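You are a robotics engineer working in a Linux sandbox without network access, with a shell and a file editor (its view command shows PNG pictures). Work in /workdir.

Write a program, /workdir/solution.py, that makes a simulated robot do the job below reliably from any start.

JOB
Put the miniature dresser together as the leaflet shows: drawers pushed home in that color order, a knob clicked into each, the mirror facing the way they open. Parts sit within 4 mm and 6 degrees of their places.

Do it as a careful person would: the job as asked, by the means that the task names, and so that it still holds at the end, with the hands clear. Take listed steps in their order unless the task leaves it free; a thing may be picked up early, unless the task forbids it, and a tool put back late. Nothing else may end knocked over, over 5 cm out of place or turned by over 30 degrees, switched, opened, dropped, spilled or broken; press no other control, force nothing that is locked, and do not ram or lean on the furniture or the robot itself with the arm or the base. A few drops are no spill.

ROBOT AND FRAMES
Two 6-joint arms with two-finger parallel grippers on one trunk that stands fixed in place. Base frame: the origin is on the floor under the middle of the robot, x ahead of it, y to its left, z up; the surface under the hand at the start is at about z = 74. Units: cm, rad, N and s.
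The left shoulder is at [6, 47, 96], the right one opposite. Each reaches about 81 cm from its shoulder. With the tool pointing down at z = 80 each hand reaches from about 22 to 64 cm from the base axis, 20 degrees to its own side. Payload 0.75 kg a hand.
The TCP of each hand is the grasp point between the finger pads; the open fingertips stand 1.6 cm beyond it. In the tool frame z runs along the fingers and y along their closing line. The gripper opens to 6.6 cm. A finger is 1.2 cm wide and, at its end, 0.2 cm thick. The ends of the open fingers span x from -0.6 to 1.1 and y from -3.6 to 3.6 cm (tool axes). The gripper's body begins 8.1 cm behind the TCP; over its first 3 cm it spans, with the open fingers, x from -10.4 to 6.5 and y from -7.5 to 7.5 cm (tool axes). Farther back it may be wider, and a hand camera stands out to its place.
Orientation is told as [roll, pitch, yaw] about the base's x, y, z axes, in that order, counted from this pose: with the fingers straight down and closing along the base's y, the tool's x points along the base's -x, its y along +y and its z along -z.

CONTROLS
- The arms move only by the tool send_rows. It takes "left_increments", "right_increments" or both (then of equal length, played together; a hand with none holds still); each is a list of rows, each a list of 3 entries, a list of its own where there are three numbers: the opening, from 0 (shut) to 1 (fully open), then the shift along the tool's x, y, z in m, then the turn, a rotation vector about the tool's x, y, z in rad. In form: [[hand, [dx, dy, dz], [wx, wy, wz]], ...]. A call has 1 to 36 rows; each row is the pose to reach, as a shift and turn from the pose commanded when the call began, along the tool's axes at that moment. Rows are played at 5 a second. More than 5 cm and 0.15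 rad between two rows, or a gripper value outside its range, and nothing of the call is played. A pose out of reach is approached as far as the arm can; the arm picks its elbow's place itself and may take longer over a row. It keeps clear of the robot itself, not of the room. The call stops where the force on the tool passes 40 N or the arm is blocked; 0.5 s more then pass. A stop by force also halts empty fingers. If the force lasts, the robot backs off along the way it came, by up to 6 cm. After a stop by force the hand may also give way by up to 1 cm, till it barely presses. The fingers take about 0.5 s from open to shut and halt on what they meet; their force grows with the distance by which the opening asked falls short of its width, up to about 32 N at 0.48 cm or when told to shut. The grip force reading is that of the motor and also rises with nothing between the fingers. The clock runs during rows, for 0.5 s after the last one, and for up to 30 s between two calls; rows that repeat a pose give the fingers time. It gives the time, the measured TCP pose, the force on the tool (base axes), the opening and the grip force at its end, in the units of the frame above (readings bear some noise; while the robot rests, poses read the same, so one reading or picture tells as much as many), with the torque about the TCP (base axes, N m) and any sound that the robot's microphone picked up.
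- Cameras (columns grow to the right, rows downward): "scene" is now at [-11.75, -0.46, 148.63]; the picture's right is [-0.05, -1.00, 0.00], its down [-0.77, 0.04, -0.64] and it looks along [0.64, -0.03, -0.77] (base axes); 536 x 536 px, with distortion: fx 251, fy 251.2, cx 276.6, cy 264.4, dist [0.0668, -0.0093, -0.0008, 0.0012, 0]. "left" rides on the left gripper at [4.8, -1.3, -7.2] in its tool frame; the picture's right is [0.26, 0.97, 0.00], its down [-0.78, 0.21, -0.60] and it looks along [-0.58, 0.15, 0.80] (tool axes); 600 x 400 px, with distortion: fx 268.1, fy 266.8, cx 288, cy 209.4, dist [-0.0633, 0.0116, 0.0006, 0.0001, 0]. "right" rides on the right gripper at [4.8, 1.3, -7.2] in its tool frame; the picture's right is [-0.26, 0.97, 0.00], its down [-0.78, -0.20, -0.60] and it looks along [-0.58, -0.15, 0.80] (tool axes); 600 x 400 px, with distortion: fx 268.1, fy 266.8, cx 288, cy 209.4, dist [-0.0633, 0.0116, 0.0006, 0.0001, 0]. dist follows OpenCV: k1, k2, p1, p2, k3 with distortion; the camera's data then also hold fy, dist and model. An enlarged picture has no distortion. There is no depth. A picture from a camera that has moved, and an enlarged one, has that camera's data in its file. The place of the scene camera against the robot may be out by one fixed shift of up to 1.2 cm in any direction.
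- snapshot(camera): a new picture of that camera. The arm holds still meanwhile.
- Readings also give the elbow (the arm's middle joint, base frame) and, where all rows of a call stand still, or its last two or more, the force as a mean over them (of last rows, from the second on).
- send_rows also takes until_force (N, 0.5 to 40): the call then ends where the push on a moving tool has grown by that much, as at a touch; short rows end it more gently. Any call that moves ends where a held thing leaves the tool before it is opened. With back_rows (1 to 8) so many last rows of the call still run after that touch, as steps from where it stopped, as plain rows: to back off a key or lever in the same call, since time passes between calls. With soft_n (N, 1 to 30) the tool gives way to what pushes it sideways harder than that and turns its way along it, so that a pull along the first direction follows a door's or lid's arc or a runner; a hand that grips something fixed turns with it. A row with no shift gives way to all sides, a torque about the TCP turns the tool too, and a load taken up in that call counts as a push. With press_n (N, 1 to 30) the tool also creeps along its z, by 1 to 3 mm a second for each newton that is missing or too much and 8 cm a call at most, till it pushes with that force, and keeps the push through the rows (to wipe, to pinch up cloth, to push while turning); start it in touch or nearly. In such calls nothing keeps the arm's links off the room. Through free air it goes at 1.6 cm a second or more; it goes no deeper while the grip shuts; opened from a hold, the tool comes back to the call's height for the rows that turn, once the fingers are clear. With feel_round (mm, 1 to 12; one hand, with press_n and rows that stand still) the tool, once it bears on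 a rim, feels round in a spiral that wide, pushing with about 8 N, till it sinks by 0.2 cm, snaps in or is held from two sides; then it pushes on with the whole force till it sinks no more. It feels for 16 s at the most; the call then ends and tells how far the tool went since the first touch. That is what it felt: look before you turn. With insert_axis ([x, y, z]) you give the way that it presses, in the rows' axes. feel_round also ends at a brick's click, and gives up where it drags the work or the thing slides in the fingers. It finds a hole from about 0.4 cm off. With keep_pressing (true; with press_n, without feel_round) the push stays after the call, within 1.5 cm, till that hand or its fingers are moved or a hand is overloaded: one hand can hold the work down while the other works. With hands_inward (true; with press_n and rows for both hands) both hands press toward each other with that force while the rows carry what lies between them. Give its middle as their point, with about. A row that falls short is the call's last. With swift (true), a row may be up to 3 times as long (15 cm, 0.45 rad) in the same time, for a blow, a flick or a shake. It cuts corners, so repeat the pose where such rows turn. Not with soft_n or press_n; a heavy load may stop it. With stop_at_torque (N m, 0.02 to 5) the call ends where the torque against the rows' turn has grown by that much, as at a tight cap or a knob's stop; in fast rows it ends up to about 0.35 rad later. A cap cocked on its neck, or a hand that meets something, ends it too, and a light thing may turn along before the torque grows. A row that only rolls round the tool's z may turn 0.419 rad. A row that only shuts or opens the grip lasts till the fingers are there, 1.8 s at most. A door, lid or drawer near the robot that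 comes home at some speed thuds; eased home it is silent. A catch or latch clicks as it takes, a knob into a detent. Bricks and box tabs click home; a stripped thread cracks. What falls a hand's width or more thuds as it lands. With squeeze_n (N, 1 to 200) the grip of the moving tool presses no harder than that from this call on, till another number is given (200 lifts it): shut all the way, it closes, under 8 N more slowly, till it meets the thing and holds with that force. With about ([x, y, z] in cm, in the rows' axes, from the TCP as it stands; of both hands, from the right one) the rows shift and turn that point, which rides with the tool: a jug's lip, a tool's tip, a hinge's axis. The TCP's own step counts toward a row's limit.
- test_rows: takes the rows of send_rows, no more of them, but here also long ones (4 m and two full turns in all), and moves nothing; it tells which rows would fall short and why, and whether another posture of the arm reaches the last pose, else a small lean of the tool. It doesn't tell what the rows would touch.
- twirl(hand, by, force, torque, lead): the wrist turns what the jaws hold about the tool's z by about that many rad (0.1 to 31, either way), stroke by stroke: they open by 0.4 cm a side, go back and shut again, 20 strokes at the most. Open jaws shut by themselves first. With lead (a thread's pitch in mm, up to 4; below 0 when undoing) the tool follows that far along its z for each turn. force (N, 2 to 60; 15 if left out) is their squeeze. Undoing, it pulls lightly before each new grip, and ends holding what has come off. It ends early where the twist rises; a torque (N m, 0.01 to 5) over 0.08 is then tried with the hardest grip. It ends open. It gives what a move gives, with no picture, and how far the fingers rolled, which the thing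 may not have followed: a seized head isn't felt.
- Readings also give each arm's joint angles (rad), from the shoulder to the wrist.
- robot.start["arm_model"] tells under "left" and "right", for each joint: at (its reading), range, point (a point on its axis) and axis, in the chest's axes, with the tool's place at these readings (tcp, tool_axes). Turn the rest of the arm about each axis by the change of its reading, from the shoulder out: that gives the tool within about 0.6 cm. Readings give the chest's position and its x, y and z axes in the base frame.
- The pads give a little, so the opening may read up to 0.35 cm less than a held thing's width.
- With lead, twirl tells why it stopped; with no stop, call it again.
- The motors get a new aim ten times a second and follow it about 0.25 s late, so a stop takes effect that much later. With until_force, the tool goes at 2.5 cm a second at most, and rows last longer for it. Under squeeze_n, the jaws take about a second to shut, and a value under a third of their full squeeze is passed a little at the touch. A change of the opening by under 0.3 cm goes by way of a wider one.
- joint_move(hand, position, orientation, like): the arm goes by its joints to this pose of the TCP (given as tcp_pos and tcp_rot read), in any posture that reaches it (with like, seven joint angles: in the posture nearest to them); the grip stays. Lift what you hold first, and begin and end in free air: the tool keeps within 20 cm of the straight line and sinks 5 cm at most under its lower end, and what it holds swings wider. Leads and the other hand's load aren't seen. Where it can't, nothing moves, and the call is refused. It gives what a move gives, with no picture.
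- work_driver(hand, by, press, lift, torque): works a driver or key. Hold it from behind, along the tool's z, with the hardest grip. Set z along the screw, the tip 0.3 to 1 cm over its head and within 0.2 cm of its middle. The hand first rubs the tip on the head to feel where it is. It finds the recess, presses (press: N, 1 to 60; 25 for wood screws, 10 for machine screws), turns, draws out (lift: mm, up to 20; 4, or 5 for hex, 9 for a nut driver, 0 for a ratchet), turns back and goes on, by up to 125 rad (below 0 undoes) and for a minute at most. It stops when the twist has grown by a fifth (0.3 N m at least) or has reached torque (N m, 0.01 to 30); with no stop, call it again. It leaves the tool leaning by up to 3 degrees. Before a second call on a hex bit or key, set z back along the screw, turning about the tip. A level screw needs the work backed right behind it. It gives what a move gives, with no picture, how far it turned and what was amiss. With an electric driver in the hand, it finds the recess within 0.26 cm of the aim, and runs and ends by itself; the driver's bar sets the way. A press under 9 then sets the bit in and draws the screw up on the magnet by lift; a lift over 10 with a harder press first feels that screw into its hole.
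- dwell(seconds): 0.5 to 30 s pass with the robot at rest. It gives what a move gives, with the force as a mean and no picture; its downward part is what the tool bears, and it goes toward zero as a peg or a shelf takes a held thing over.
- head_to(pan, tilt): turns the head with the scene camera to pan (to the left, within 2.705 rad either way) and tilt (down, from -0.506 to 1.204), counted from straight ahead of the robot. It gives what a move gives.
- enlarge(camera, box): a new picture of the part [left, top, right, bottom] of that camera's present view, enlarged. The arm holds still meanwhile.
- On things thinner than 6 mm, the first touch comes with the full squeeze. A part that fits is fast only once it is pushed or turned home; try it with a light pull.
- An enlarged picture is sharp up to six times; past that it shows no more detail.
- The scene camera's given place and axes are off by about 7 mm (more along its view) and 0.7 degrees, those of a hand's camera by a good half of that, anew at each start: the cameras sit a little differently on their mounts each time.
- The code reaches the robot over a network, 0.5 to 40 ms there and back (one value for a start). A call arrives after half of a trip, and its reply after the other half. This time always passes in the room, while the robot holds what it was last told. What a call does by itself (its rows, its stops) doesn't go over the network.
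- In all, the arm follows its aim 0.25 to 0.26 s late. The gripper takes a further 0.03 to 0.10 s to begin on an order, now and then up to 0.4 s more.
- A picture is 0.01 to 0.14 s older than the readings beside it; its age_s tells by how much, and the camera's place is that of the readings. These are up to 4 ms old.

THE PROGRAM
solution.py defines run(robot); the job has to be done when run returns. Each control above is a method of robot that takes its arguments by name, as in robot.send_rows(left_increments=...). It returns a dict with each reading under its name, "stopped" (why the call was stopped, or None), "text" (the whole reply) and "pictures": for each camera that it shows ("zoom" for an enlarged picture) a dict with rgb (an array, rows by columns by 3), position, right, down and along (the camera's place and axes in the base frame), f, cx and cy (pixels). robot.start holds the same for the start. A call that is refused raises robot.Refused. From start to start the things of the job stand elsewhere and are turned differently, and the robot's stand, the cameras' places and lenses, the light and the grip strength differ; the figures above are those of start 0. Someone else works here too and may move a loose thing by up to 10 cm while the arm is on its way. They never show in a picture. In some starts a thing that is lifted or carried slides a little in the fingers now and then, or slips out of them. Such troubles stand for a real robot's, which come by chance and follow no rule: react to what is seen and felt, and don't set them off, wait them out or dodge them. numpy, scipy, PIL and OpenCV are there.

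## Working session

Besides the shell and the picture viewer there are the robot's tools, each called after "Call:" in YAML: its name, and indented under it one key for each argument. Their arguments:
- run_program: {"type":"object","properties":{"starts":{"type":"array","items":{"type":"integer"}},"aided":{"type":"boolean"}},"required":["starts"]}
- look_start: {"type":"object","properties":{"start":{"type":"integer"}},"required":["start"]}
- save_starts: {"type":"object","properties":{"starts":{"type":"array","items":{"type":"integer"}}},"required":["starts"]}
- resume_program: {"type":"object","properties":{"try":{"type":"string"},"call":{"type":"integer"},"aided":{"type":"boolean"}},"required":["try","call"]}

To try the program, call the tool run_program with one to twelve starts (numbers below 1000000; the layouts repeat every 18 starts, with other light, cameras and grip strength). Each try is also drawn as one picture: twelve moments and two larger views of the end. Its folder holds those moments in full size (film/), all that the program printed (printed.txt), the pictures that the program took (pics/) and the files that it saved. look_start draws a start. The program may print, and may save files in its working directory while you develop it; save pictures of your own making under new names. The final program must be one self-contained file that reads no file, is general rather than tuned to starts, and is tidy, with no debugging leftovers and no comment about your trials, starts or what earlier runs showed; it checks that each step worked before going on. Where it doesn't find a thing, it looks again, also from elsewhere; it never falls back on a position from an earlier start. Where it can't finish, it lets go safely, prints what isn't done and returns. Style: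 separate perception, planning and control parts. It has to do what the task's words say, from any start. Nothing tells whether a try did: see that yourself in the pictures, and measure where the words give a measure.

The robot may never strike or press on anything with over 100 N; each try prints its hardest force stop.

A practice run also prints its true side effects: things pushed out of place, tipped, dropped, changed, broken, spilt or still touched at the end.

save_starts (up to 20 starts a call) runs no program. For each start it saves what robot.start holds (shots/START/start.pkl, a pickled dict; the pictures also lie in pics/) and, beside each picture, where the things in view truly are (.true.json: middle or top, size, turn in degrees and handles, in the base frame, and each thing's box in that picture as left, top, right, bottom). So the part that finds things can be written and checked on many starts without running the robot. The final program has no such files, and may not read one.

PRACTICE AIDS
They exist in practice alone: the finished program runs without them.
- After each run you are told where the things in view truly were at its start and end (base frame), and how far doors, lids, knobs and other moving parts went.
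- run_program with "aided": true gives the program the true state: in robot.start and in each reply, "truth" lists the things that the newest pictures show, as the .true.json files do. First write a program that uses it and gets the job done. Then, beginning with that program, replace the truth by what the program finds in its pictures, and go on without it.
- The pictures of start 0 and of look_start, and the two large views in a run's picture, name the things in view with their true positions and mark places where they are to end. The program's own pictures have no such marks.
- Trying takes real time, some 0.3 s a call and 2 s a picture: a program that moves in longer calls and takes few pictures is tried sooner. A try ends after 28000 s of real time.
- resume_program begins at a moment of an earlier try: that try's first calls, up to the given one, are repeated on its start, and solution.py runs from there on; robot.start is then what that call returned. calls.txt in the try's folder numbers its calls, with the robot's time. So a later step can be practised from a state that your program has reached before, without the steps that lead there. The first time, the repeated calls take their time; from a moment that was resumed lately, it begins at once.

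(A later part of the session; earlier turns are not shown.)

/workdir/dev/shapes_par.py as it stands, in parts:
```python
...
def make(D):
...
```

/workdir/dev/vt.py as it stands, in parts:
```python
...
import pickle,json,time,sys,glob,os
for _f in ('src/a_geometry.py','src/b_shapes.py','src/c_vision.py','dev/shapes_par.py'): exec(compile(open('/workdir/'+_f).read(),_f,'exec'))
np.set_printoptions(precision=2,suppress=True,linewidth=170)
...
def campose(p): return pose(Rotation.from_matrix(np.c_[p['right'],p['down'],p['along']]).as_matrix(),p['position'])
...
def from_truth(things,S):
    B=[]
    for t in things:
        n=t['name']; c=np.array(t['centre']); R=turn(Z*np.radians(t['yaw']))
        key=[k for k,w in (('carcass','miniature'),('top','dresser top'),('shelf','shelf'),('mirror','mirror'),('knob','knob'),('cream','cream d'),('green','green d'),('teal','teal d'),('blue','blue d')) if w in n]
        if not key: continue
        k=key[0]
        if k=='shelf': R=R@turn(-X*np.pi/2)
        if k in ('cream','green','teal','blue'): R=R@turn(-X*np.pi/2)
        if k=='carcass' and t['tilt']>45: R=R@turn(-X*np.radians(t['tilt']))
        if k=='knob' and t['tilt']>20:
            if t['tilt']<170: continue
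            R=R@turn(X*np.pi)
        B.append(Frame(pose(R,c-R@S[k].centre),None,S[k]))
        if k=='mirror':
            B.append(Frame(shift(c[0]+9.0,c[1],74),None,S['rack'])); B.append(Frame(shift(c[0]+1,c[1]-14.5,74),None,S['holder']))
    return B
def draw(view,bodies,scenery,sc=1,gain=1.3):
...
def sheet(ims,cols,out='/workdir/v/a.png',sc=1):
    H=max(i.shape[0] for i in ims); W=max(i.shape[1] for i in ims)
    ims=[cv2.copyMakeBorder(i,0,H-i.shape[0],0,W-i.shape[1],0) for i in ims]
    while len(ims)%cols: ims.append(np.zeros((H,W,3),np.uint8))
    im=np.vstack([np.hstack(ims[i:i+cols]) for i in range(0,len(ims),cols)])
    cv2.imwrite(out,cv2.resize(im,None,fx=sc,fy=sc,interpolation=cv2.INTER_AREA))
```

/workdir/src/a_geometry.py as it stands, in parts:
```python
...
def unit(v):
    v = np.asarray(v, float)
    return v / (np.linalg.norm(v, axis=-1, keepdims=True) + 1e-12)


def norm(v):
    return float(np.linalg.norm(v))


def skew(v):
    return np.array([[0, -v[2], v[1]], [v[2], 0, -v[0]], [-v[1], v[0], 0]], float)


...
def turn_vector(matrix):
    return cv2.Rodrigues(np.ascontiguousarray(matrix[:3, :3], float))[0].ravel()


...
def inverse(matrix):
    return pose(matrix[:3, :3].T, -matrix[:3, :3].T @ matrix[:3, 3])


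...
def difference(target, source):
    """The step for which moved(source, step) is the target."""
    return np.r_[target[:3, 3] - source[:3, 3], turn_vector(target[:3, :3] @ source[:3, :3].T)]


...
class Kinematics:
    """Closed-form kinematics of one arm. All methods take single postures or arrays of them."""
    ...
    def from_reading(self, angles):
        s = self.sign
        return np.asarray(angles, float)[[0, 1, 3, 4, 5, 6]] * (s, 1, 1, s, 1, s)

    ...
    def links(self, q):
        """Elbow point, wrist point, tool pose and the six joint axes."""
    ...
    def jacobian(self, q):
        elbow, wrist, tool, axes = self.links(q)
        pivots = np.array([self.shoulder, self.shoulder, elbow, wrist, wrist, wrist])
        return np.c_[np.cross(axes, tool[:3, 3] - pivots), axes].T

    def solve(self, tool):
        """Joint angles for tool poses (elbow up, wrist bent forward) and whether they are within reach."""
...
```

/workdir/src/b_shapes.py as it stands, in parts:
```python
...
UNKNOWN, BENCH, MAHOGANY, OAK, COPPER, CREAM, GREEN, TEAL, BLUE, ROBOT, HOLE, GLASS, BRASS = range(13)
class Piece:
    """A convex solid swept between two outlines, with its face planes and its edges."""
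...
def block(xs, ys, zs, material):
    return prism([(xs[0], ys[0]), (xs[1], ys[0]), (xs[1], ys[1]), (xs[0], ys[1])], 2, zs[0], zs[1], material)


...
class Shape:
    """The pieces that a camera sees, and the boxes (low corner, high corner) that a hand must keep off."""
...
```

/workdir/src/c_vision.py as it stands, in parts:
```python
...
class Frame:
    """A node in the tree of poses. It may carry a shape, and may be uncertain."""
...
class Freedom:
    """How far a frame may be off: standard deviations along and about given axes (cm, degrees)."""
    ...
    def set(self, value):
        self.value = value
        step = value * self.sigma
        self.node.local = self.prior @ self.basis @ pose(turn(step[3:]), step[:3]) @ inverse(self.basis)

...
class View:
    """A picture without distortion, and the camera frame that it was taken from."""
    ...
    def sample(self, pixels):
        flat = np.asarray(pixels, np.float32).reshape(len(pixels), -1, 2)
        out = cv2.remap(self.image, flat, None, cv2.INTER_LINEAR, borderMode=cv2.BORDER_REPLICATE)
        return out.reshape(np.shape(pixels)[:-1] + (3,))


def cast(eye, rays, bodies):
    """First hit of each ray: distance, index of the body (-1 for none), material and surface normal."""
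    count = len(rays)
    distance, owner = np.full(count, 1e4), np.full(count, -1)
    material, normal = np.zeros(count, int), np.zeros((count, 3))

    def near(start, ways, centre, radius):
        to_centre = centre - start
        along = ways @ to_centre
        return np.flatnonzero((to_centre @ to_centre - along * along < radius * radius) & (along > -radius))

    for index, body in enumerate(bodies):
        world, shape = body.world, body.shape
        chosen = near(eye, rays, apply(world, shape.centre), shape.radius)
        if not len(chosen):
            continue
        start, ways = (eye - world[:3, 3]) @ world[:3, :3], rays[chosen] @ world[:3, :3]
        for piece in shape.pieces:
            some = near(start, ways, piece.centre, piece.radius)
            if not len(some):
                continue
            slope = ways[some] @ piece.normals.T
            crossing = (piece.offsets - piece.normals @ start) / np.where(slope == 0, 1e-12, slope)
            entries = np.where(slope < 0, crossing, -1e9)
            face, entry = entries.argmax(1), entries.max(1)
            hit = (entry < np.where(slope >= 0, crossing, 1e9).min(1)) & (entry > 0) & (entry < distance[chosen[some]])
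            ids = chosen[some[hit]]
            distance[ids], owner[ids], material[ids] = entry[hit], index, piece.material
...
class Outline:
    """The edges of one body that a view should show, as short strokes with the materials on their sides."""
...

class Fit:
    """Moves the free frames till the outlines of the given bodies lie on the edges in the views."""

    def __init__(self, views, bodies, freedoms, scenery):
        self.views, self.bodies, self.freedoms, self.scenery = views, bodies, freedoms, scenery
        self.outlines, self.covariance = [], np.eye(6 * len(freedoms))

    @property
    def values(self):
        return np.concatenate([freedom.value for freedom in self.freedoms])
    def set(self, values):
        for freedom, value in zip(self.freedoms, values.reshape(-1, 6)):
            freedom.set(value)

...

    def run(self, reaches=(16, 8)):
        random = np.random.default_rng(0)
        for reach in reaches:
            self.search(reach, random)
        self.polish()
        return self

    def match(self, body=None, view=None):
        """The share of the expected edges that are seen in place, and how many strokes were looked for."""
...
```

View /workdir/v/a.png

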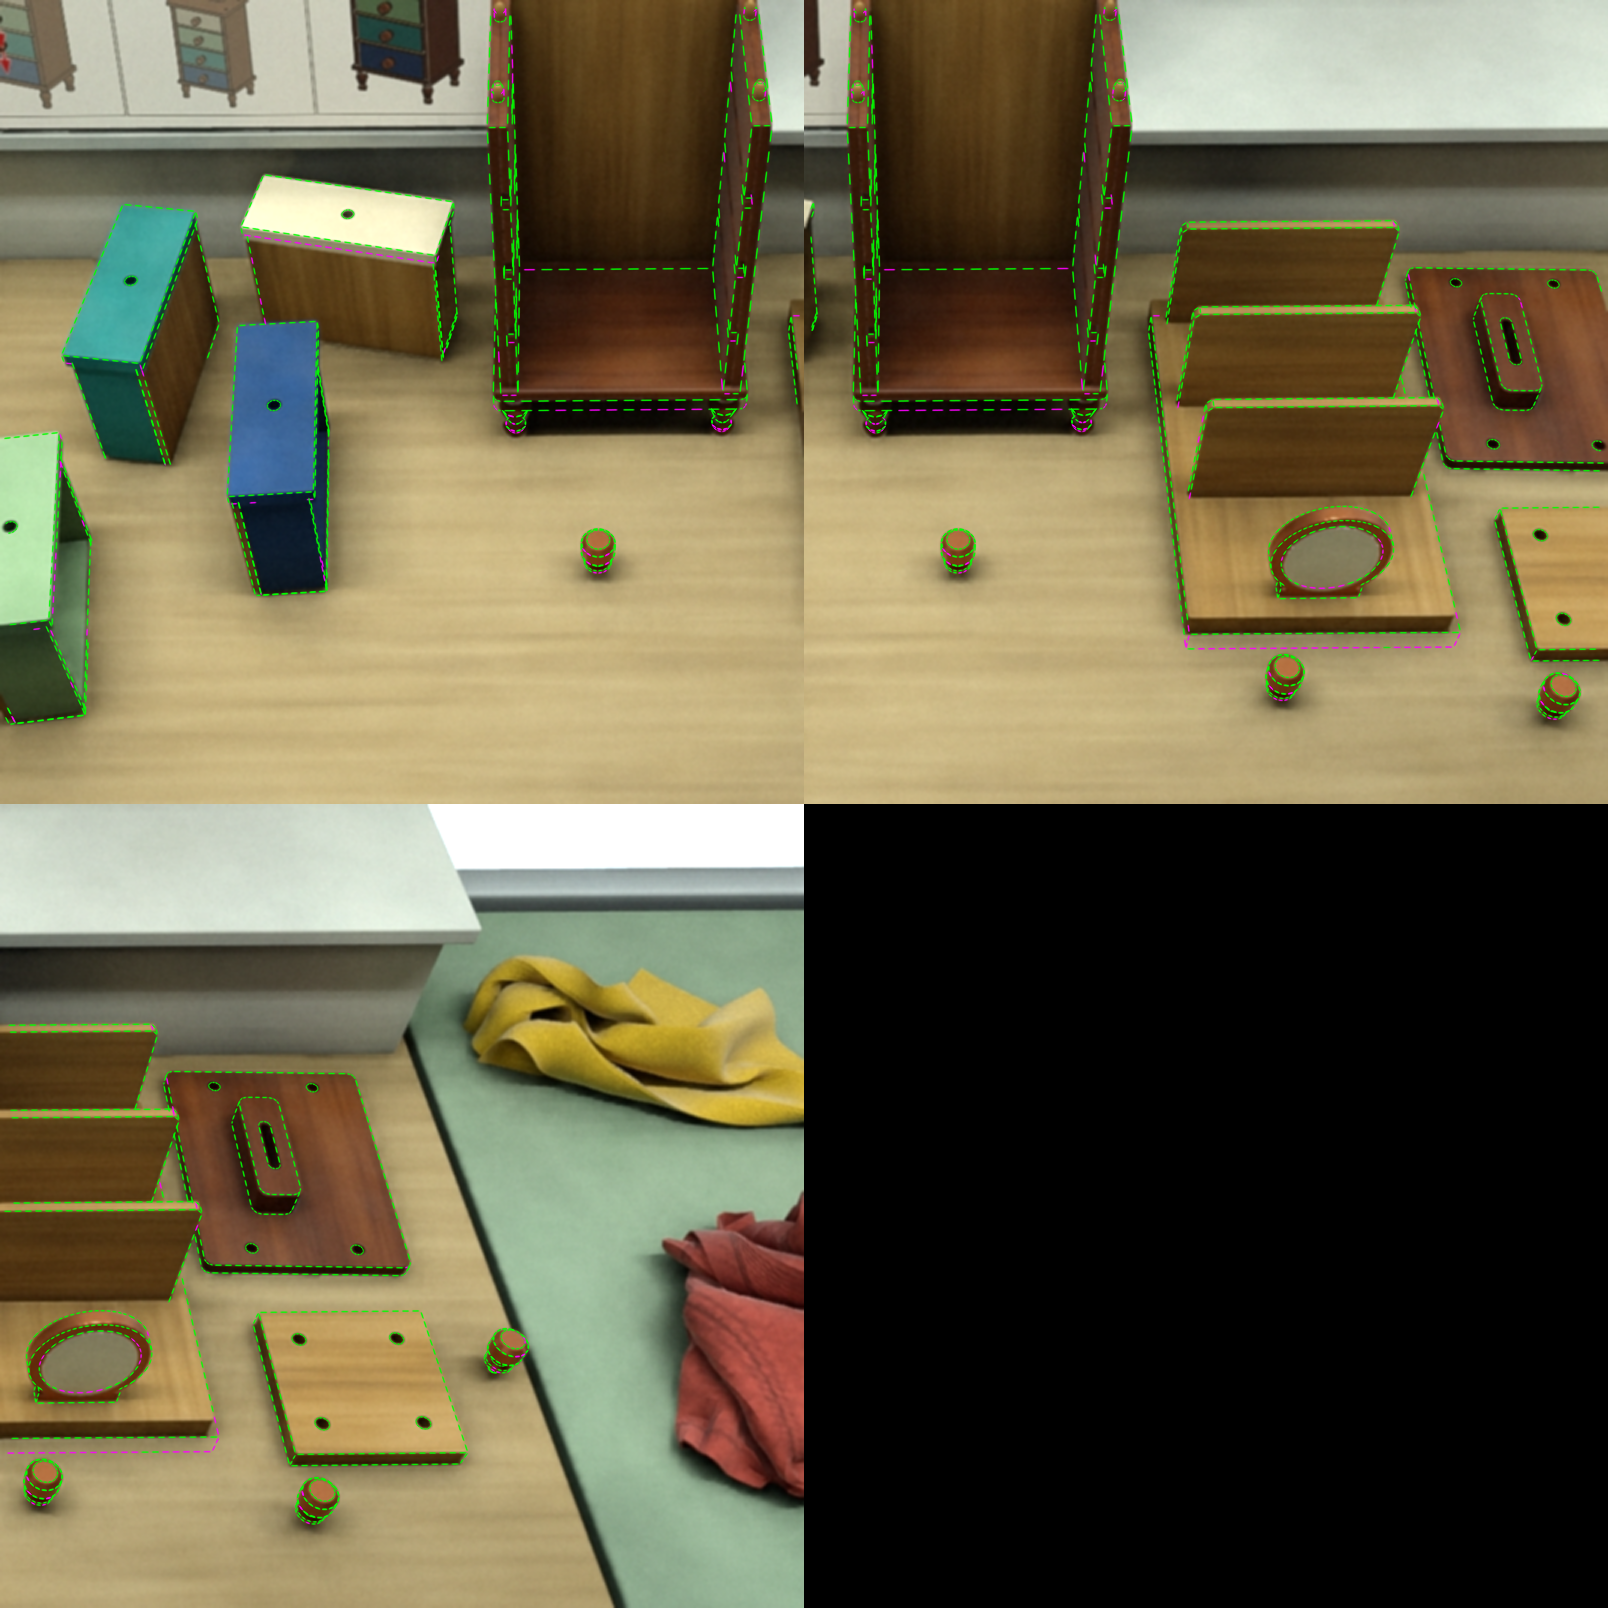

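```bash
cd /workdir && sed -i "s/np.radians(t\['yaw'\])/np.radians(t.get('yaw',0))/" dev/vt.py && python dev/t4.py | tail -5 ; cat > dev/t5.py <<'E'
import pickle,numpy as np,cv2
np.set_printoptions(precision=2,suppress=True,linewidth=170)
out=pickle.load(open('dev/colours.pkl','rb'))
names='UNKNOWN BENCH MAHOGANY OAK COPPER CREAM GREEN TEAL BLUE ROBOT HOLE GLASS BRASS'.split()
A=[]
for C in out:
    ref=np.median(C[C[:,3]==1,:3],0); print(ref,end='')
    L=np.log(C[:,:3]/ref*[170,152,105]+8); A.append(np.c_[L[:,0]-L[:,1],L[:,1]-L[:,2],L.mean(1),C[:,3]])
A=np.vstack(A); print()
col={1:(120,200,220),2:(30,30,130),3:(0,130,190),4:(0,90,255),5:(200,150,200),6:(100,220,100),7:(160,160,0),8:(200,50,0),10:(0,0,0),11:(150,150,150)}
im=np.full((600,1800,3),255,np.uint8)
rng=np.random.default_rng(0)
for m,c in col.items():
    a=A[A[:,3]==m]; print(names[m],len(a),*np.percentile(a[:,:3],[5,50,95],axis=0).T)
    for p in a[rng.integers(0,len(a),1500)]:
        cv2.circle(im,(int(330+p[0]*280),int(350-p[1]*280)),1,c,-1); cv2.circle(im,(int(900+p[0]*280),int(1150-p[2]*200)),1,c,-1); cv2.circle(im,(int(1450+p[1]*280),int(1150-p[2]*200)),1,c,-1)
cv2.imwrite('v/a.png',im)
E
python dev/t5.py
```

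```text
4 0.83 [ 1.45 -0.63 -1.46  0.43 -0.57  0.38] rack [-0.13 -0.03 -0.21] 0.8 holder [0.01 0.03 0.18] 0.93 
5 0.84 [ 0.05  0.16 -0.58 -0.67  0.53 -0.07] rack [-0.12 -0.01  0.08] 0.84 holder [0.03 0.02 0.02] 0.95 
6 0.81 [ 0.24 -0.68 -1.29 -0.5  -0.37  0.07] rack [-0.12 -0.02 -0.09] 0.87 holder [ 0.03  0.02 -0.16] 0.97 
7 0.81 [ 1.9  -0.27 -0.74  0.51  0.1  -0.06] rack [-0.1  -0.03  0.05] 0.88 holder [0.05 0.   0.06] 0.97 
8 0.84 [ 1.26 -0.44  1.41 -0.23  0.22 -0.41] rack [-0.11 -0.04  0.02] 0.9 holder [ 0.03 -0.04 -0.02] 0.97 
[121.81 105.44  76.07][144.54 130.12  93.22][142.52 124.1   95.75][189.72 161.91 110.  ][120.58 107.03  74.76][127.67 110.41  71.51][105.08  91.47  63.98][132.57 111.93  80.49][137.58 123.58  95.22]
BENCH 257290 [0.09 0.11 0.13] [0.32 0.35 0.4 ] [4.61 4.99 5.1 ]
MAHOGANY 67067 [0.33 0.51 0.78] [0.2  0.45 0.74] [3.01 3.82 4.48]
OAK 135477 [0.2  0.32 0.41] [0.49 0.73 0.88] [3.36 4.08 4.93]
COPPER 4239 [0.34 0.57 0.78] [0.4  0.69 1.04] [3.54 4.08 4.84]
CREAM 11820 [0.01 0.03 0.11] [0.17 0.21 0.35] [4.07 5.4  5.55]
GREEN 14407 [-0.27 -0.21 -0.16] [0.26 0.31 0.53] [3.55 5.18 5.38]
TEAL 13096 [-1.1  -0.87 -0.48] [0.03 0.08 0.23] [2.88 4.65 4.89]
BLUE 17531 [-0.56 -0.45 -0.11] [-0.48 -0.37 -0.18] [2.68 4.53 4.66]
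HOLE 317 [-0.5   0.44  0.72] [-0.48  0.28  0.89] [2.56 2.99 3.98]
GLASS 3060 [0.01 0.05 0.1 ] [0.19 0.28 0.34] [4.65 4.75 4.9 ]
```

View /workdir/v/a.png

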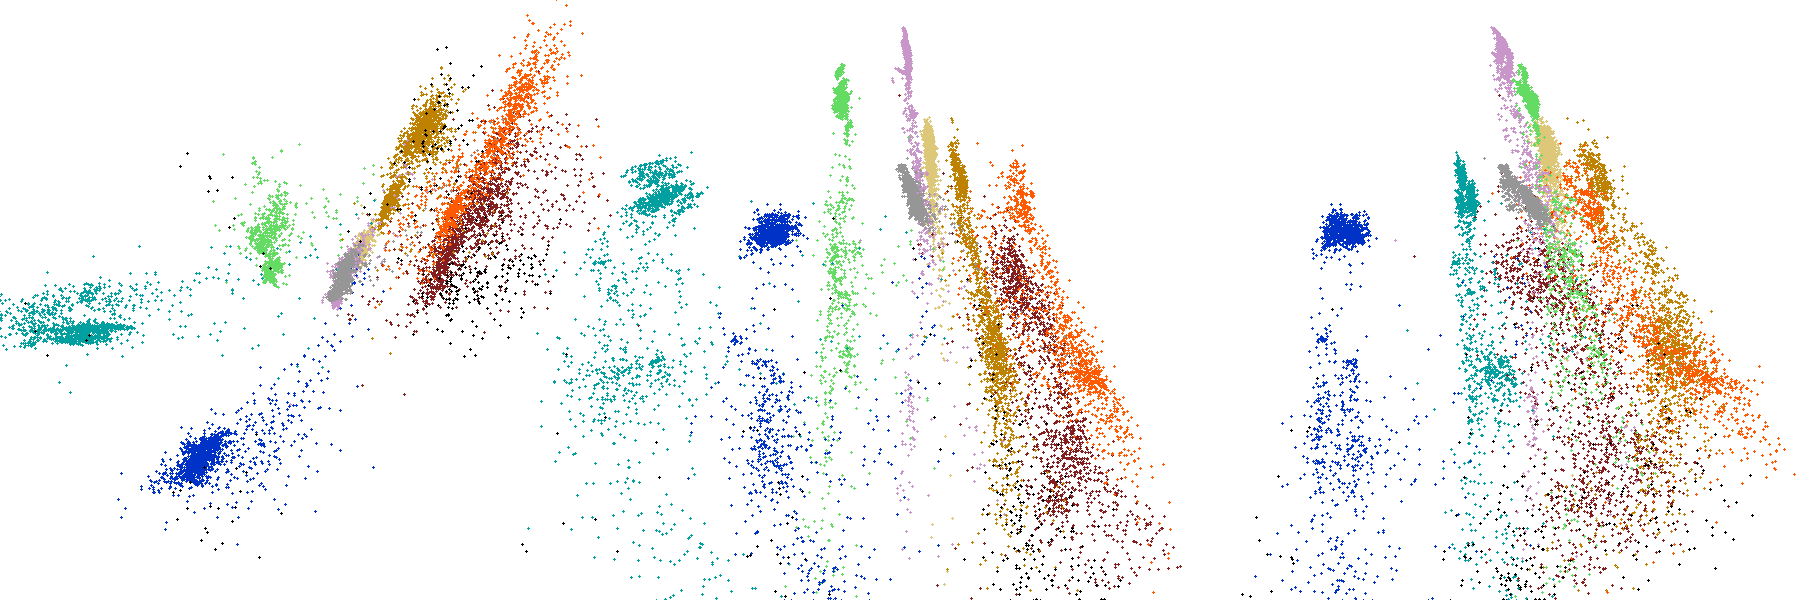

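```bash
cd /workdir && python - <<'E'
s=open('src/c_vision.py').read()
s=s.replace('''        return out.reshape(np.shape(pixels)[:-1] + (3,))
''','''        return out.reshape(np.shape(pixels)[:-1] + (3,))

    def small(self, stride):
        if stride not in self.maps:
            width, height = self.size // stride
            self.maps[stride] = cv2.resize(self.image[:height * stride, :width * stride], (width, height), interpolation=cv2.INTER_AREA)
        return self.maps[stride]

    def edge_map(self, stride, bearing):
        """Coarse map of the edges whose normal points along one of eight bearings."""
        if (stride, "edge", 0) not in self.maps:
            image = self.small(stride)
            level = cv2.blur(image.mean(2), (3, 3))[..., None] + 12
            layers = np.dstack([image / 1.0, unit(image + 6).astype(np.float32)])
            gain = np.dstack([1 / level] * 3 + [np.full_like(level, 2.0)] * 3)
            gx, gy = (np.dstack([cv2.Sobel(layers[..., k:k + 3], cv2.CV_32F, a, b) for k in (0, 3)]) * gain / 4 for a, b in ((1, 0), (0, 1)))
            xx, yy, xy = (gx * gx).sum(2), (gy * gy).sum(2), (gx * gy).sum(2)
            size = np.sqrt(xx + yy)
            strength = size ** 2 / (size ** 2 + 0.25 ** 2)
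            for k in range(8):
                angle = k * np.pi / 4
                aligned = ((xx - yy) * math.cos(angle) + 2 * xy * math.sin(angle)) / (xx + yy + 1e-9)
                self.maps[stride, "edge", k] = cv2.GaussianBlur(strength * np.maximum(aligned, 0) ** 2, (0, 0), 0.7)
        return self.maps[stride, "edge", bearing]

    def material_map(self, stride, material):
        if (stride, material) not in self.maps:
            self.maps[stride, material] = self.palette.likeness(self.small(stride), material).astype(np.float32)
        return self.maps[stride, material]
''')
s=s.replace('''class Fit:
''','''def sweep(outlines, reach, stride, count=1):
    """The best pixel shifts, within reach, of outlines in one view: a list of (score, shift)."""
    view, span = outlines[0].view, int(reach / stride) + 1
    total, weight_sum = np.zeros((2 * span + 1, 2 * span + 1), np.float32), 0.0
    padded = {}

    def window(key, pixel):
        if key not in padded:
            layer = view.edge_map(stride, key[1]) if isinstance(key, tuple) else view.material_map(stride, key)
            padded[key] = np.pad(layer, span + 8, constant_values=0.2)
        column, row = (np.floor((pixel + 0.5) / stride).astype(int) + 8)
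        return padded[key][row:row + 2 * span + 1, column:column + 2 * span + 1]

    for o in outlines:
        bearings = np.rint(np.arctan2(o.across[:, 1], o.across[:, 0]) * 8 / np.pi).astype(int) % 8
        for pixel, across, weight, sides, own, bearing in zip(o.pixels, o.across, o.weight, o.sides, o.own, bearings):
            layer = window(("edge", bearing), pixel)
            if view.palette is not None:
                for material, mine, way in zip(sides, own, (-1, 1)):
                    offset = across * way * (1 + 0.8 * stride)
                    if mine and material != HOLE:
                        layer = layer + 0.5 * window(material, pixel + offset) / own.sum()
                        if sides[0] != sides[1]:
                            layer = layer - 0.3 * window(material, pixel - offset) / own.sum()
            total += weight * layer
            weight_sum += weight
    total /= weight_sum
    rows, columns = np.nonzero(total == cv2.dilate(total, np.ones((5, 5), np.uint8)))
    shifts = (np.c_[columns, rows] - span) * stride
    scores = total[rows, columns] - 0.06 * (shifts ** 2).sum(1) / reach ** 2
    return [(float(scores[k]), shifts[k]) for k in np.argsort(-scores)[:count]]


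class Fit:
''')
s=s.replace('''    def run(self, reaches=(16, 8)):''','''    def slide(self, outlines, pixel_shift):
        """Take the likeliest step that moves these outlines by so many pixels."""
        flow = np.concatenate([o.flow(self.freedoms) for o in outlines])
        grip = np.einsum("nik,njk->ij", flow, flow) / len(flow) / 4
        pull = flow.mean(0) @ pixel_shift / 4
        self.set(self.values + np.linalg.solve(grip + np.eye(len(grip)), pull))

    def locate(self, view, reach, stride=3, count=3, reaches=(14, 7)):
        """Sweep one view for the bodies, fit from each likely place and keep the best fit."""
        outlines = [o for o in (Outline(view, body, self.scenery, 120) for body in self.bodies) if len(o.edge) > 3]
        start, best = self.values, None
        peaks = sweep(outlines, reach, stride, count) if outlines else []
        for score, pixel_shift in peaks:
            if score > 0.75 * peaks[0][0]:
                self.set(start)
                self.slide(outlines, pixel_shift)
                quality = self.run(reaches).match()[0] - 0.003 * (self.values ** 2).sum()
                if best is None or quality > best[0]:
                    best = (quality, self.values, self.outlines, self.covariance)
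        if best is not None:
            self.set(best[1])
            self.outlines, self.covariance = best[2:]
        return self

    def run(self, reaches=(16, 8)):''')
open('src/c_vision.py','w').write(s)
E
cat >> dev/vt.py <<'E'
def simple_hand():
    P=[]
    for s in (-1,1):
        P.append(Piece([(x,s*y,1.8) for x,y in ((-.9,3.0),(1.3,3.0),(1.3,3.9),(-.9,3.9))],[(x,s*y,-6) for x,y in ((-3.6,3.3),(3.4,3.3),(3.4,6.3),(-3.6,6.3))],ROBOT))
    return Shape('hand',P)
def tr_of(s):
    L=[t for f in glob.glob(f'/workdir/shots/{s}/pics/*.true.json') for t in json.load(open(f))['things']]
    p=f'/workdir/runs/006_start{s}/survey.pkl'; out=[]
    if os.path.exists(p):
        t=pickle.load(open(p,'rb'))['truth']; L+=t if isinstance(t,list) else t['things']
    for t in L:
        if not any(u['name']==t['name'] and np.linalg.norm(np.array(u['centre'])-t['centre'])<1 for u in out): out.append(t)
    return out
E
cat > dev/t6.py <<'E'
exec(open('/workdir/dev/vt.py').read())
S=make(D); res=[]
for s in (1,7):
    B=from_truth(tr_of(s),S); bench=Frame(np.eye(4),None,S['bench']); ims=[]
    for sh in pickle.load(open(f'runs/007_start{s}/log.pkl','rb'))['shots']:
        if sh['tag']!='view': continue
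        tool=Frame(sh['pose'],None,simple_hand()); cam=Frame(inverse(sh['pose'])@campose(sh['pic']),tool); v=View(sh['pic'],cam); sc=B+[bench,tool]
        t=time.time(); F=Fit([v],B,[Freedom(tool,.6,3,pivot=sh['pose'][:3,3])],sc).locate(v,50,3,3,(16,8)); m=F.match()
        E=inverse(sh['pose'])@tool.world; e=difference(tool.world,sh['pose'])
        print(s,sh['side'][0],'%.1fs %.2f %4d'%(time.time()-t,*m),'tool',E[:3,3],np.degrees(turn_vector(E)),'world',e[:3],np.degrees(e[3:]))
        res.append(dict(start=s,side=sh['side'],q=sh['q'],read=sh['pose'],true=tool.world,match=m,cov=F.covariance,pic=sh['pic'],mount=cam.local)); ims.append(draw(v,B,sc))
    if s==1: sheet(ims[::3][:9],3)
pickle.dump(res,open('dev/handerr.pkl','wb'))
E
python dev/t6.py
```

```text
1 r 0.2s 0.84  360 tool [ 0.29 -0.04 -0.23] [-0.82  1.44 -4.1 ] world [-0.08  0.27  0.24] [-2.07 -1.48  3.62]
1 r 0.3s 0.84  511 tool [-0.06 -0.05  0.27] [ 1.64  1.11 -2.92] world [-0.03  0.1  -0.27] [-0.62 -1.4   3.18]
1 r 0.1s 0.84  377 tool [ 0.1   0.29 -0.11] [-0.78 -0.13 -4.41] world [0.04 0.17 0.28] [-2.75 -1.9   2.99]
1 r 0.2s 0.81  544 tool [-0.25  0.16  0.15] [-1.04 -0.15 -3.9 ] world [-0.08 -0.14 -0.3 ] [-1.95 -2.21  2.76]
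1 r 0.1s 0.81  463 tool [-0.29  0.38 -0.01] [ 1.05 -0.93 -3.17] world [0.28 0.38 0.03] [-1.45 -0.78  3.05]
1 r 0.3s 0.83  530 tool [-0.27  0.46 -0.02] [ 0.5  -0.91 -3.79] world [0.28 0.42 0.17] [-1.78 -1.24  3.28]
1 r 0.3s 0.79  458 tool [ 0.13 -0.12 -0.11] [-0.29  1.39 -4.2 ] world [-0.04  0.15  0.14] [-2.13 -1.99  3.33]
1 r 0.3s 0.76  423 tool [-0.13  0.2   0.27] [ 1.35 -0.9  -3.67] world [ 0.18  0.25 -0.19] [-1.63 -1.83  3.17]
1 r 0.1s 0.82  339 tool [-0.52  0.41 -0.06] [ 0.44 -0.5  -4.34] world [-0.17  0.6   0.22] [-2.65 -2.1   2.81]
1 r 0.2s 0.80  368 tool [-0.32  0.38 -0.19] [ 1.93 -0.14 -1.71] world [-0.06  0.52 -0.07] [-1.29 -0.5   2.19]
1 r 0.2s 0.81  533 tool [-0.4  -0.14 -0.1 ] [ 0.95  0.25 -4.46] world [-0.3   0.31 -0.06] [-2.69 -1.98  3.12]
1 r 0.1s 0.84  271 tool [0.09 0.45 0.35] [-0.03 -1.58 -3.66] world [ 0.38  0.34 -0.27] [-1.69 -1.36  3.35]
1 r 0.2s 0.78  467 tool [0.15 0.17 0.16] [ 0.92  1.38 -3.61] world [-0.18  0.07 -0.21] [-2.49 -1.72  2.57]
1 r 0.5s 0.84  402 tool [-0.19 -0.2  -0.16] [ 0.62  1.89 -3.61] world [-0.12  0.29  0.07] [-2.1  -1.34  3.29]
1 l 0.1s 0.80  347 tool [0.23 0.1  0.32] [ 0.75  0.37 -1.7 ] world [-0.06 -0.33 -0.22] [-0.91  0.06  1.66]
1 l 0.2s 0.79  473 tool [ 0.08 -0.67  0.33] [ 1.61  0.13 -1.57] world [ 0.26  0.64 -0.29] [0.26 0.14 2.23]
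1 l 0.1s 0.84  286 tool [-0.11  0.09  0.37] [ 0.65 -0.   -2.31] world [-0.07 -0.13 -0.37] [-0.09  0.95  2.2 ]
1 l 0.2s 0.79  521 tool [0.13 0.04 0.38] [ 0.04 -0.44 -1.73] world [ 0.16  0.2  -0.31] [-1.15 -0.38  1.32]
1 l 0.1s 0.84  266 tool [0.04 0.03 0.3 ] [ 0.83  0.47 -2.02] world [ 0.02 -0.18 -0.25] [-0.84  0.18  2.06]
1 l 0.1s 0.81  388 tool [0.37 0.27 0.42] [ 0.87  0.83 -1.62] world [-0.18 -0.21 -0.56] [-1.85  0.44  0.67]
1 l 0.2s 0.79  412 tool [0.06 0.04 0.38] [-0.66  0.04 -1.66] world [ 0.31 -0.11 -0.21] [-1.56  0.09  0.87]
1 l 0.2s 0.81  544 tool [0.12 0.37 0.41] [-0.31 -0.33 -2.51] world [-0.2   0.   -0.53] [0.79 1.44 1.94]
1 l 0.1s 0.78  486 tool [0.17 0.67 0.37] [-0.29 -0.59 -2.02] world [-0.14  0.08 -0.76] [-0.41  1.16  1.74]
1 l 0.2s 0.85  419 tool [-0.56 -0.07  0.38] [ 0.18 -1.72 -2.13] world [-0.31 -0.12 -0.59] [0.09 2.63 0.77]
1 l 0.1s 0.82  301 tool [0.3  0.07 0.32] [ 0.41  0.93 -1.78] world [ 0.07 -0.37 -0.23] [-1.47 -0.17  1.42]
1 l 0.2s 0.80  490 tool [-0.01  0.22  0.4 ] [-0.18 -0.13 -2.42] world [-0.02 -0.01 -0.45] [0.46 1.05 2.14]
1 l 0.2s 0.79  497 tool [0.28 0.26 0.52] [-0.35  0.08 -2.17] world [ 0.12  0.23 -0.59] [0.32 0.16 2.17]
1 l 0.2s 0.78  453 tool [-0.01 -0.21  0.48] [-0.52 -0.56 -1.62] world [ 0.22  0.12 -0.46] [-1.69 -0.16  0.56]
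7 r 0.3s 0.52  443 tool [-0.43 -0.01 -1.04] [ 0.53 -1.77  4.47] world [-0.85 -0.39  0.63] [ 2.    1.4  -4.17]
7 r 0.2s 0.52  581 tool [-0.73  0.58  0.31] [-3.54 -0.39  0.94] world [-0.02  0.98 -0.03] [ 2.18  2.7  -1.22]
7 r 0.1s 0.84  353 tool [-1.18 -0.17  0.6 ] [1.52 0.04 6.5 ] world [ 0.84 -0.96 -0.41] [ 3.79  3.06 -4.56]
7 r 0.2s 0.83  549 tool [-0.05  0.59 -0.16] [1.94 0.68 6.13] world [ 0.23 -0.56 -0.08] [ 3.54  3.24 -4.33]
7 r 0.4s 0.79  527 tool [-0.58 -0.15  0.2 ] [-2.16  3.41  3.95] world [ 0.6  -0.14 -0.11] [ 2.61  3.22 -3.83]
7 r 0.3s 0.75  597 tool [-0.74 -0.01  0.67] [-0.14  3.77  5.29] world [ 0.92 -0.03 -0.4 ] [ 2.15  4.24 -4.43]
7 r 0.3s 0.56  513 tool [-0.16 -0.07 -0.11] [-1.67 -1.1   2.85] world [-0.2  -0.03 -0.03] [ 0.15  0.64 -3.42]
7 r 0.3s 0.55  433 tool [0.37 0.2  0.5 ] [-1.72 -0.54  3.55] world [-0.3   0.46 -0.37] [ 1.6   0.43 -3.63]
7 r 0.2s 0.81  383 tool [ 0.4  -0.13  0.3 ] [-0.97  1.91  6.67] world [ 0.18 -0.26 -0.41] [ 3.34  4.12 -4.58]
7 r 0.2s 0.81  521 tool [-0.31 -0.17  0.4 ] [-3.67  0.89  2.12] world [ 0.34 -0.09 -0.39] [ 1.97  1.88 -3.37]
7 r 0.2s 0.82  487 tool [0.03 1.24 0.28] [-1.78 -0.07  6.99] world [-0.02 -0.9  -0.89] [ 3.94  3.04 -5.22]
7 r 0.1s 0.83  381 tool [-0.76  0.17 -0.11] [1.11 3.   4.88] world [ 0.51 -0.6   0.06] [ 2.52  3.16 -4.21]
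7 r 0.3s 0.78  483 tool [-0.7   0.01 -0.07] [-1.96 -2.7   5.41] world [0.3  0.44 0.45] [ 4.54  2.68 -3.55]
7 r 0.3s 0.55  487 tool [-1.11  0.18  0.1 ] [-3.08 -0.51  3.78] world [-0.87  0.33 -0.64] [-0.34  1.21 -4.74]
7 l 0.1s 0.62  303 tool [-0.9  -0.31 -0.21] [-2.06 -3.68  5.79] world [ 0.42  0.87 -0.06] [ 5.31 -0.84 -4.74]
7 l 0.4s 0.40  474 tool [-0.19 -0.12 -0.27] [-1.36  4.44 -0.53] world [-0.31  0.13  0.08] [-1.39 -4.46  0.12]
7 l 0.2s 0.79  330 tool [-0.3   0.32 -0.17] [-5.23 -2.16  5.48] world [-0.2   0.42 -0.11] [ 3.5  -0.18 -7.05]
7 l 0.4s 0.79  533 tool [ 0.29  1.17 -0.65] [-3.62  3.06  4.25] world [0.62 0.44 1.14] [ 5.54 -1.92 -2.47]
7 l 0.1s 0.79  264 tool [-0.65  0.07 -0.14] [-2.48 -4.51  6.05] world [-0.04  0.64 -0.19] [ 5.56 -0.53 -5.64]
7 l 0.1s 0.80  293 tool [-1.3  -0.47 -0.18] [-2.18 -3.46  6.2 ] world [1.05 0.64 0.65] [ 6.42 -2.68 -2.6 ]
7 l 0.2s 0.82  396 tool [ 0.84 -0.74  0.05] [3.19 0.75 6.62] world [ 0.47  1.01 -0.02] [ 6.82 -0.86 -2.7 ]
7 l 0.2s 0.83  367 tool [ 0.32  0.12 -0.17] [-3.63  4.66  4.49] world [-0.28  0.23  0.09] [ 2.58 -0.11 -6.95]
7 l 0.1s 0.74  408 tool [ 0.83 -0.25  0.09] [-1.99  4.7   6.63] world [-0.66 -0.56  0.07] [ 3.39 -0.95 -7.59]
7 l 0.2s 0.66  425 tool [ 1.26 -1.07  0.08] [2.09 3.78 5.84] world [1.52 0.65 0.06] [ 2.31 -6.76 -1.31]
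7 l 0.1s 0.83  250 tool [-0.66 -1.15 -0.45] [ 0.82 -4.39  5.63] world [0.85 0.93 0.61] [ 6.15 -1.19 -3.51]
7 l 0.2s 0.82  431 tool [ 0.23  0.25 -0.32] [-4.49  3.45  4.75] world [-0.17  0.4   0.17] [ 4.05  0.15 -6.18]
7 l 0.2s 0.81  561 tool [ 0.57  0.32 -0.66] [0.47 5.14 4.49] world [0.14 0.77 0.5 ] [ 4.4   1.15 -5.11]
7 l 0.2s 0.78  383 tool [ 1.18  0.81 -0.28] [-1.93  4.    5.02] world [0.7  0.51 1.17] [ 5.24 -3.71 -1.93]
```

```bash
cd /workdir && cat > dev/t7.py <<'E'
exec(open('/workdir/dev/vt.py').read())
res=pickle.load(open('dev/handerr.pkl','rb'))
def grav(K,q):
    el,wr,tool,ax=K.links(q); sh=K.shoulder; piv=[sh,sh,el,wr,wr,wr]; g=np.zeros(6)
    for m,c,last in ((.8,sh+.8*(el-sh),1),(.7,(el+wr)/2,2),(.9,wr+tool[:3,2]*9,4),(.15,wr+tool[:3,2]*6-tool[:3,0]*7,5)):
        for j in range(1,last+1): g[j]+=ax[j]@np.cross(c-piv[j],[0,0,-.098*m])
    return g
for s in (1,7):
  for side in ('right','left'):
    R=[r for r in res if r['start']==s and r['side']==side and r['match'][0]>.73]; K=Kinematics(side,[0,0,96])
    print(s,side,len(R))
    for r in R:
        r['th']=K.from_reading(r['q']); r['J']=K.jacobian(r['th']); r['e']=difference(r['true'],r['read']); r['g']=grav(K,r['th'])
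    def mount(r):
        Rt=r['read'][:3,:3]; c=Rt@r['mount'][:3,3]
        return np.block([[Rt,skew(c)@Rt],[np.zeros((3,3)),Rt]])
    def fit(name,blocks):
        W=np.r_[[1/.1]*3,[1/.004]*3]
        A=np.vstack([np.hstack([b(r)*sg for b,sg in blocks])*W[:,None] for r in R]); y=np.concatenate([r['e']*W for r in R])
        H=np.linalg.inv(A.T@A+np.eye(A.shape[1])); x=H@A.T@y; e=y-A@x; loo=[]
        for k in range(len(R)):
            a=A[6*k:6*k+6]; loo.append(np.linalg.solve(np.eye(6)-a@H@a.T,e[6*k:6*k+6])/W)
        loo=np.array(loo); sg=np.concatenate([np.broadcast_to(sg,b(R[0]).shape[1]) for b,sg in blocks])
        print('  ',name.ljust(14),'loo pos',np.sqrt((loo[:,:3]**2).mean(0)),'rot',np.degrees(np.sqrt((loo[:,3:]**2).mean(0))),'x',np.round(x*sg*1e3).astype(int).tolist()[:18])
    M=(mount,np.r_[[.3]*3,[.006]*3]); J=(lambda r:r['J'],.05); G=(lambda r:r['J']*r['g'],np.array([0,.004,.005,.02,.02,.02]))
    Jr=(lambda r:r['J']*np.r_[0,0,0,1,1,1][:,None],.05); Jp=(lambda r:r['J']*np.r_[1,1,1,0,0,0][:,None],.01)
    Wd=(lambda r:np.eye(6),np.r_[[.5]*3,[.05]*3]); 
    Wj=(lambda r:np.linalg.solve(r['J'],np.eye(6))*0+np.eye(6),np.r_[[.5]*3,[1e-5]*3])
    Tl=(lambda r:np.kron(np.eye(2),r['read'][:3,:3]),np.r_[[.3]*3,[.05]*3])
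    fit('joint',[J,M]); fit('joint+grav',[J,G,M]); fit('rot,pos',[Jr,Jp,M]); fit('rot,pos,grav',[Jr,Jp,G,M]); fit('world,tool',[Wd,Tl,M]); fit('all',[Jr,Jp,G,M,Wd,Tl,J])
E
python dev/t7.py
```

```text
1 right 14
   joint          loo pos [0.05 0.09 0.07] rot [0.22 0.19 0.16] x [13, 6, -1, -30, -7, -40, -155, 229, -123, 3, 4, -1]
   joint+grav     loo pos [0.05 0.09 0.08] rot [0.21 0.21 0.16] x [13, 7, 1, -30, -7, -40, 0, 0, 0, -3, 0, -9, -153, 229, -135, 3, 4, -1]
   rot,pos        loo pos [0.07 0.08 0.07] rot [0.2  0.19 0.13] x [9, 2, 2, -30, -7, -43, 12, 3, 0, -26, -9, 0, -151, 223, -72, 3, 4, -1]
   rot,pos,grav   loo pos [0.07 0.09 0.07] rot [0.2  0.19 0.12] x [9, 1, 1, -30, -6, -43, 12, 4, -2, -26, -9, 0, 0, 0, 1, -2, -1, -10]
   world,tool     loo pos [0.12 0.18 0.23] rot [0.32 0.22 0.4 ] x [49, 274, -166, -25, -23, 30, -46, 66, -90, 1, 4, -27, -46, 66, -90, 0, 0, 0]
   all            loo pos [0.05 0.09 0.08] rot [0.21 0.17 0.14] x [2, 0, 0, 0, 2, -14, 0, 0, 0, -1, 0, 0, 0, 0, 1, -1, -1, -10]
1 left 14
   joint          loo pos [0.06 0.05 0.08] rot [0.13 0.19 0.09] x [-1, -3, 13, 4, -21, -35, 209, 93, 198, 2, 5, -1]
   joint+grav     loo pos [0.06 0.05 0.06] rot [0.16 0.2  0.1 ] x [-1, -1, 19, 4, -21, -35, 0, 0, -2, -1, 1, -5, 208, 93, 192, 2, 5, -1]
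   rot,pos        loo pos [0.06 0.05 0.09] rot [0.12 0.16 0.06] x [-5, 5, 5, 5, -21, -39, 0, -4, 13, 3, -20, 0, 201, 113, 224, 3, 5, -1]
   rot,pos,grav   loo pos [0.06 0.06 0.08] rot [0.13 0.18 0.07] x [-5, 3, 3, 5, -21, -39, 0, -1, 7, 3, -20, 0, 0, 0, 1, 0, -1, -5]
   world,tool     loo pos [0.19 0.25 0.16] rot [0.72 0.53 0.62] x [39, 13, -435, 4, -6, -13, 95, 22, 14, 7, -2, -47, 95, 22, 14, 0, 0, -1]
   all            loo pos [0.07 0.06 0.06] rot [0.13 0.16 0.07] x [1, 4, 4, 5, -3, -12, 0, -1, 1, 0, -1, 0, 0, 0, -1, 4, 1, -4]
7 right 9
   joint          loo pos [0.16 0.15 0.18] rot [0.4  0.45 0.28] x [-31, -1, -1, 63, 11, 42, -448, 233, 163, -6, 0, 0]
   joint+grav     loo pos [0.15 0.16 0.15] rot [0.47 0.49 0.28] x [-32, 3, -27, 63, 12, 41, 0, 0, 6, 2, -8, -9, -462, 223, 139, -5, 0, 0]
   rot,pos        loo pos [0.17 0.19 0.17] rot [0.3  0.37 0.16] x [-21, -1, -1, 63, 13, 50, -26, -3, 3, 42, 4, 0, -370, 241, 171, -5, 1, 0]
   rot,pos,grav   loo pos [0.18 0.19 0.17] rot [0.35 0.37 0.19] x [-21, -1, -1, 63, 12, 50, -26, 1, 1, 42, 4, 0, 0, 0, 0, -4, 3, -4]
   world,tool     loo pos [0.15 0.39 0.41] rot [0.93 0.83 0.73] x [314, -473, -190, 51, 52, -60, -178, 154, 28, 5, 3, 16, -178, 154, 28, 0, 0, 0]
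   all            loo pos [0.17 0.16 0.17] rot [0.39 0.42 0.21] x [1, 2, 2, 14, 4, 16, -1, 0, 0, 1, 0, 0, 0, 0, 2, 5, -6, -4]
7 left 11
   joint          loo pos [0.25 0.21 0.29] rot [0.31 0.49 0.31] x [-6, 25, -37, 56, 76, 62, -91, -346, -262, -8, -3, 2]
   joint+grav     loo pos [0.24 0.24 0.16] rot [0.42 0.45 0.36] x [-7, 39, -35, 57, 77, 61, 0, -2, -1, 0, -2, 14, -94, -333, -262, -8, -4, 2]
   rot,pos        loo pos [0.25 0.2  0.23] rot [0.16 0.35 0.13] x [-19, -2, -2, 60, 71, 52, 0, -1, -19, 44, 48, 0, -98, -195, 173, -4, -4, 1]
   rot,pos,grav   loo pos [0.23 0.19 0.23] rot [0.19 0.34 0.19] x [-21, 3, 3, 60, 68, 50, 0, 3, -13, 45, 48, 0, 0, -1, -2, 3, 19, -1]
   world,tool     loo pos [0.53 0.44 0.56] rot [1.69 1.59 2.07] x [-4, 764, 1065, 89, -20, -81, -32, 33, 421, 8, 16, 0, -32, 33, 421, 1, 1, 0]
   all            loo pos [0.16 0.07 0.07] rot [0.11 0.32 0.13] x [-3, -2, -2, -1, 8, 17, -1, 0, 0, 2, 2, 0, 0, 0, -1, 6, 5, 2]
```

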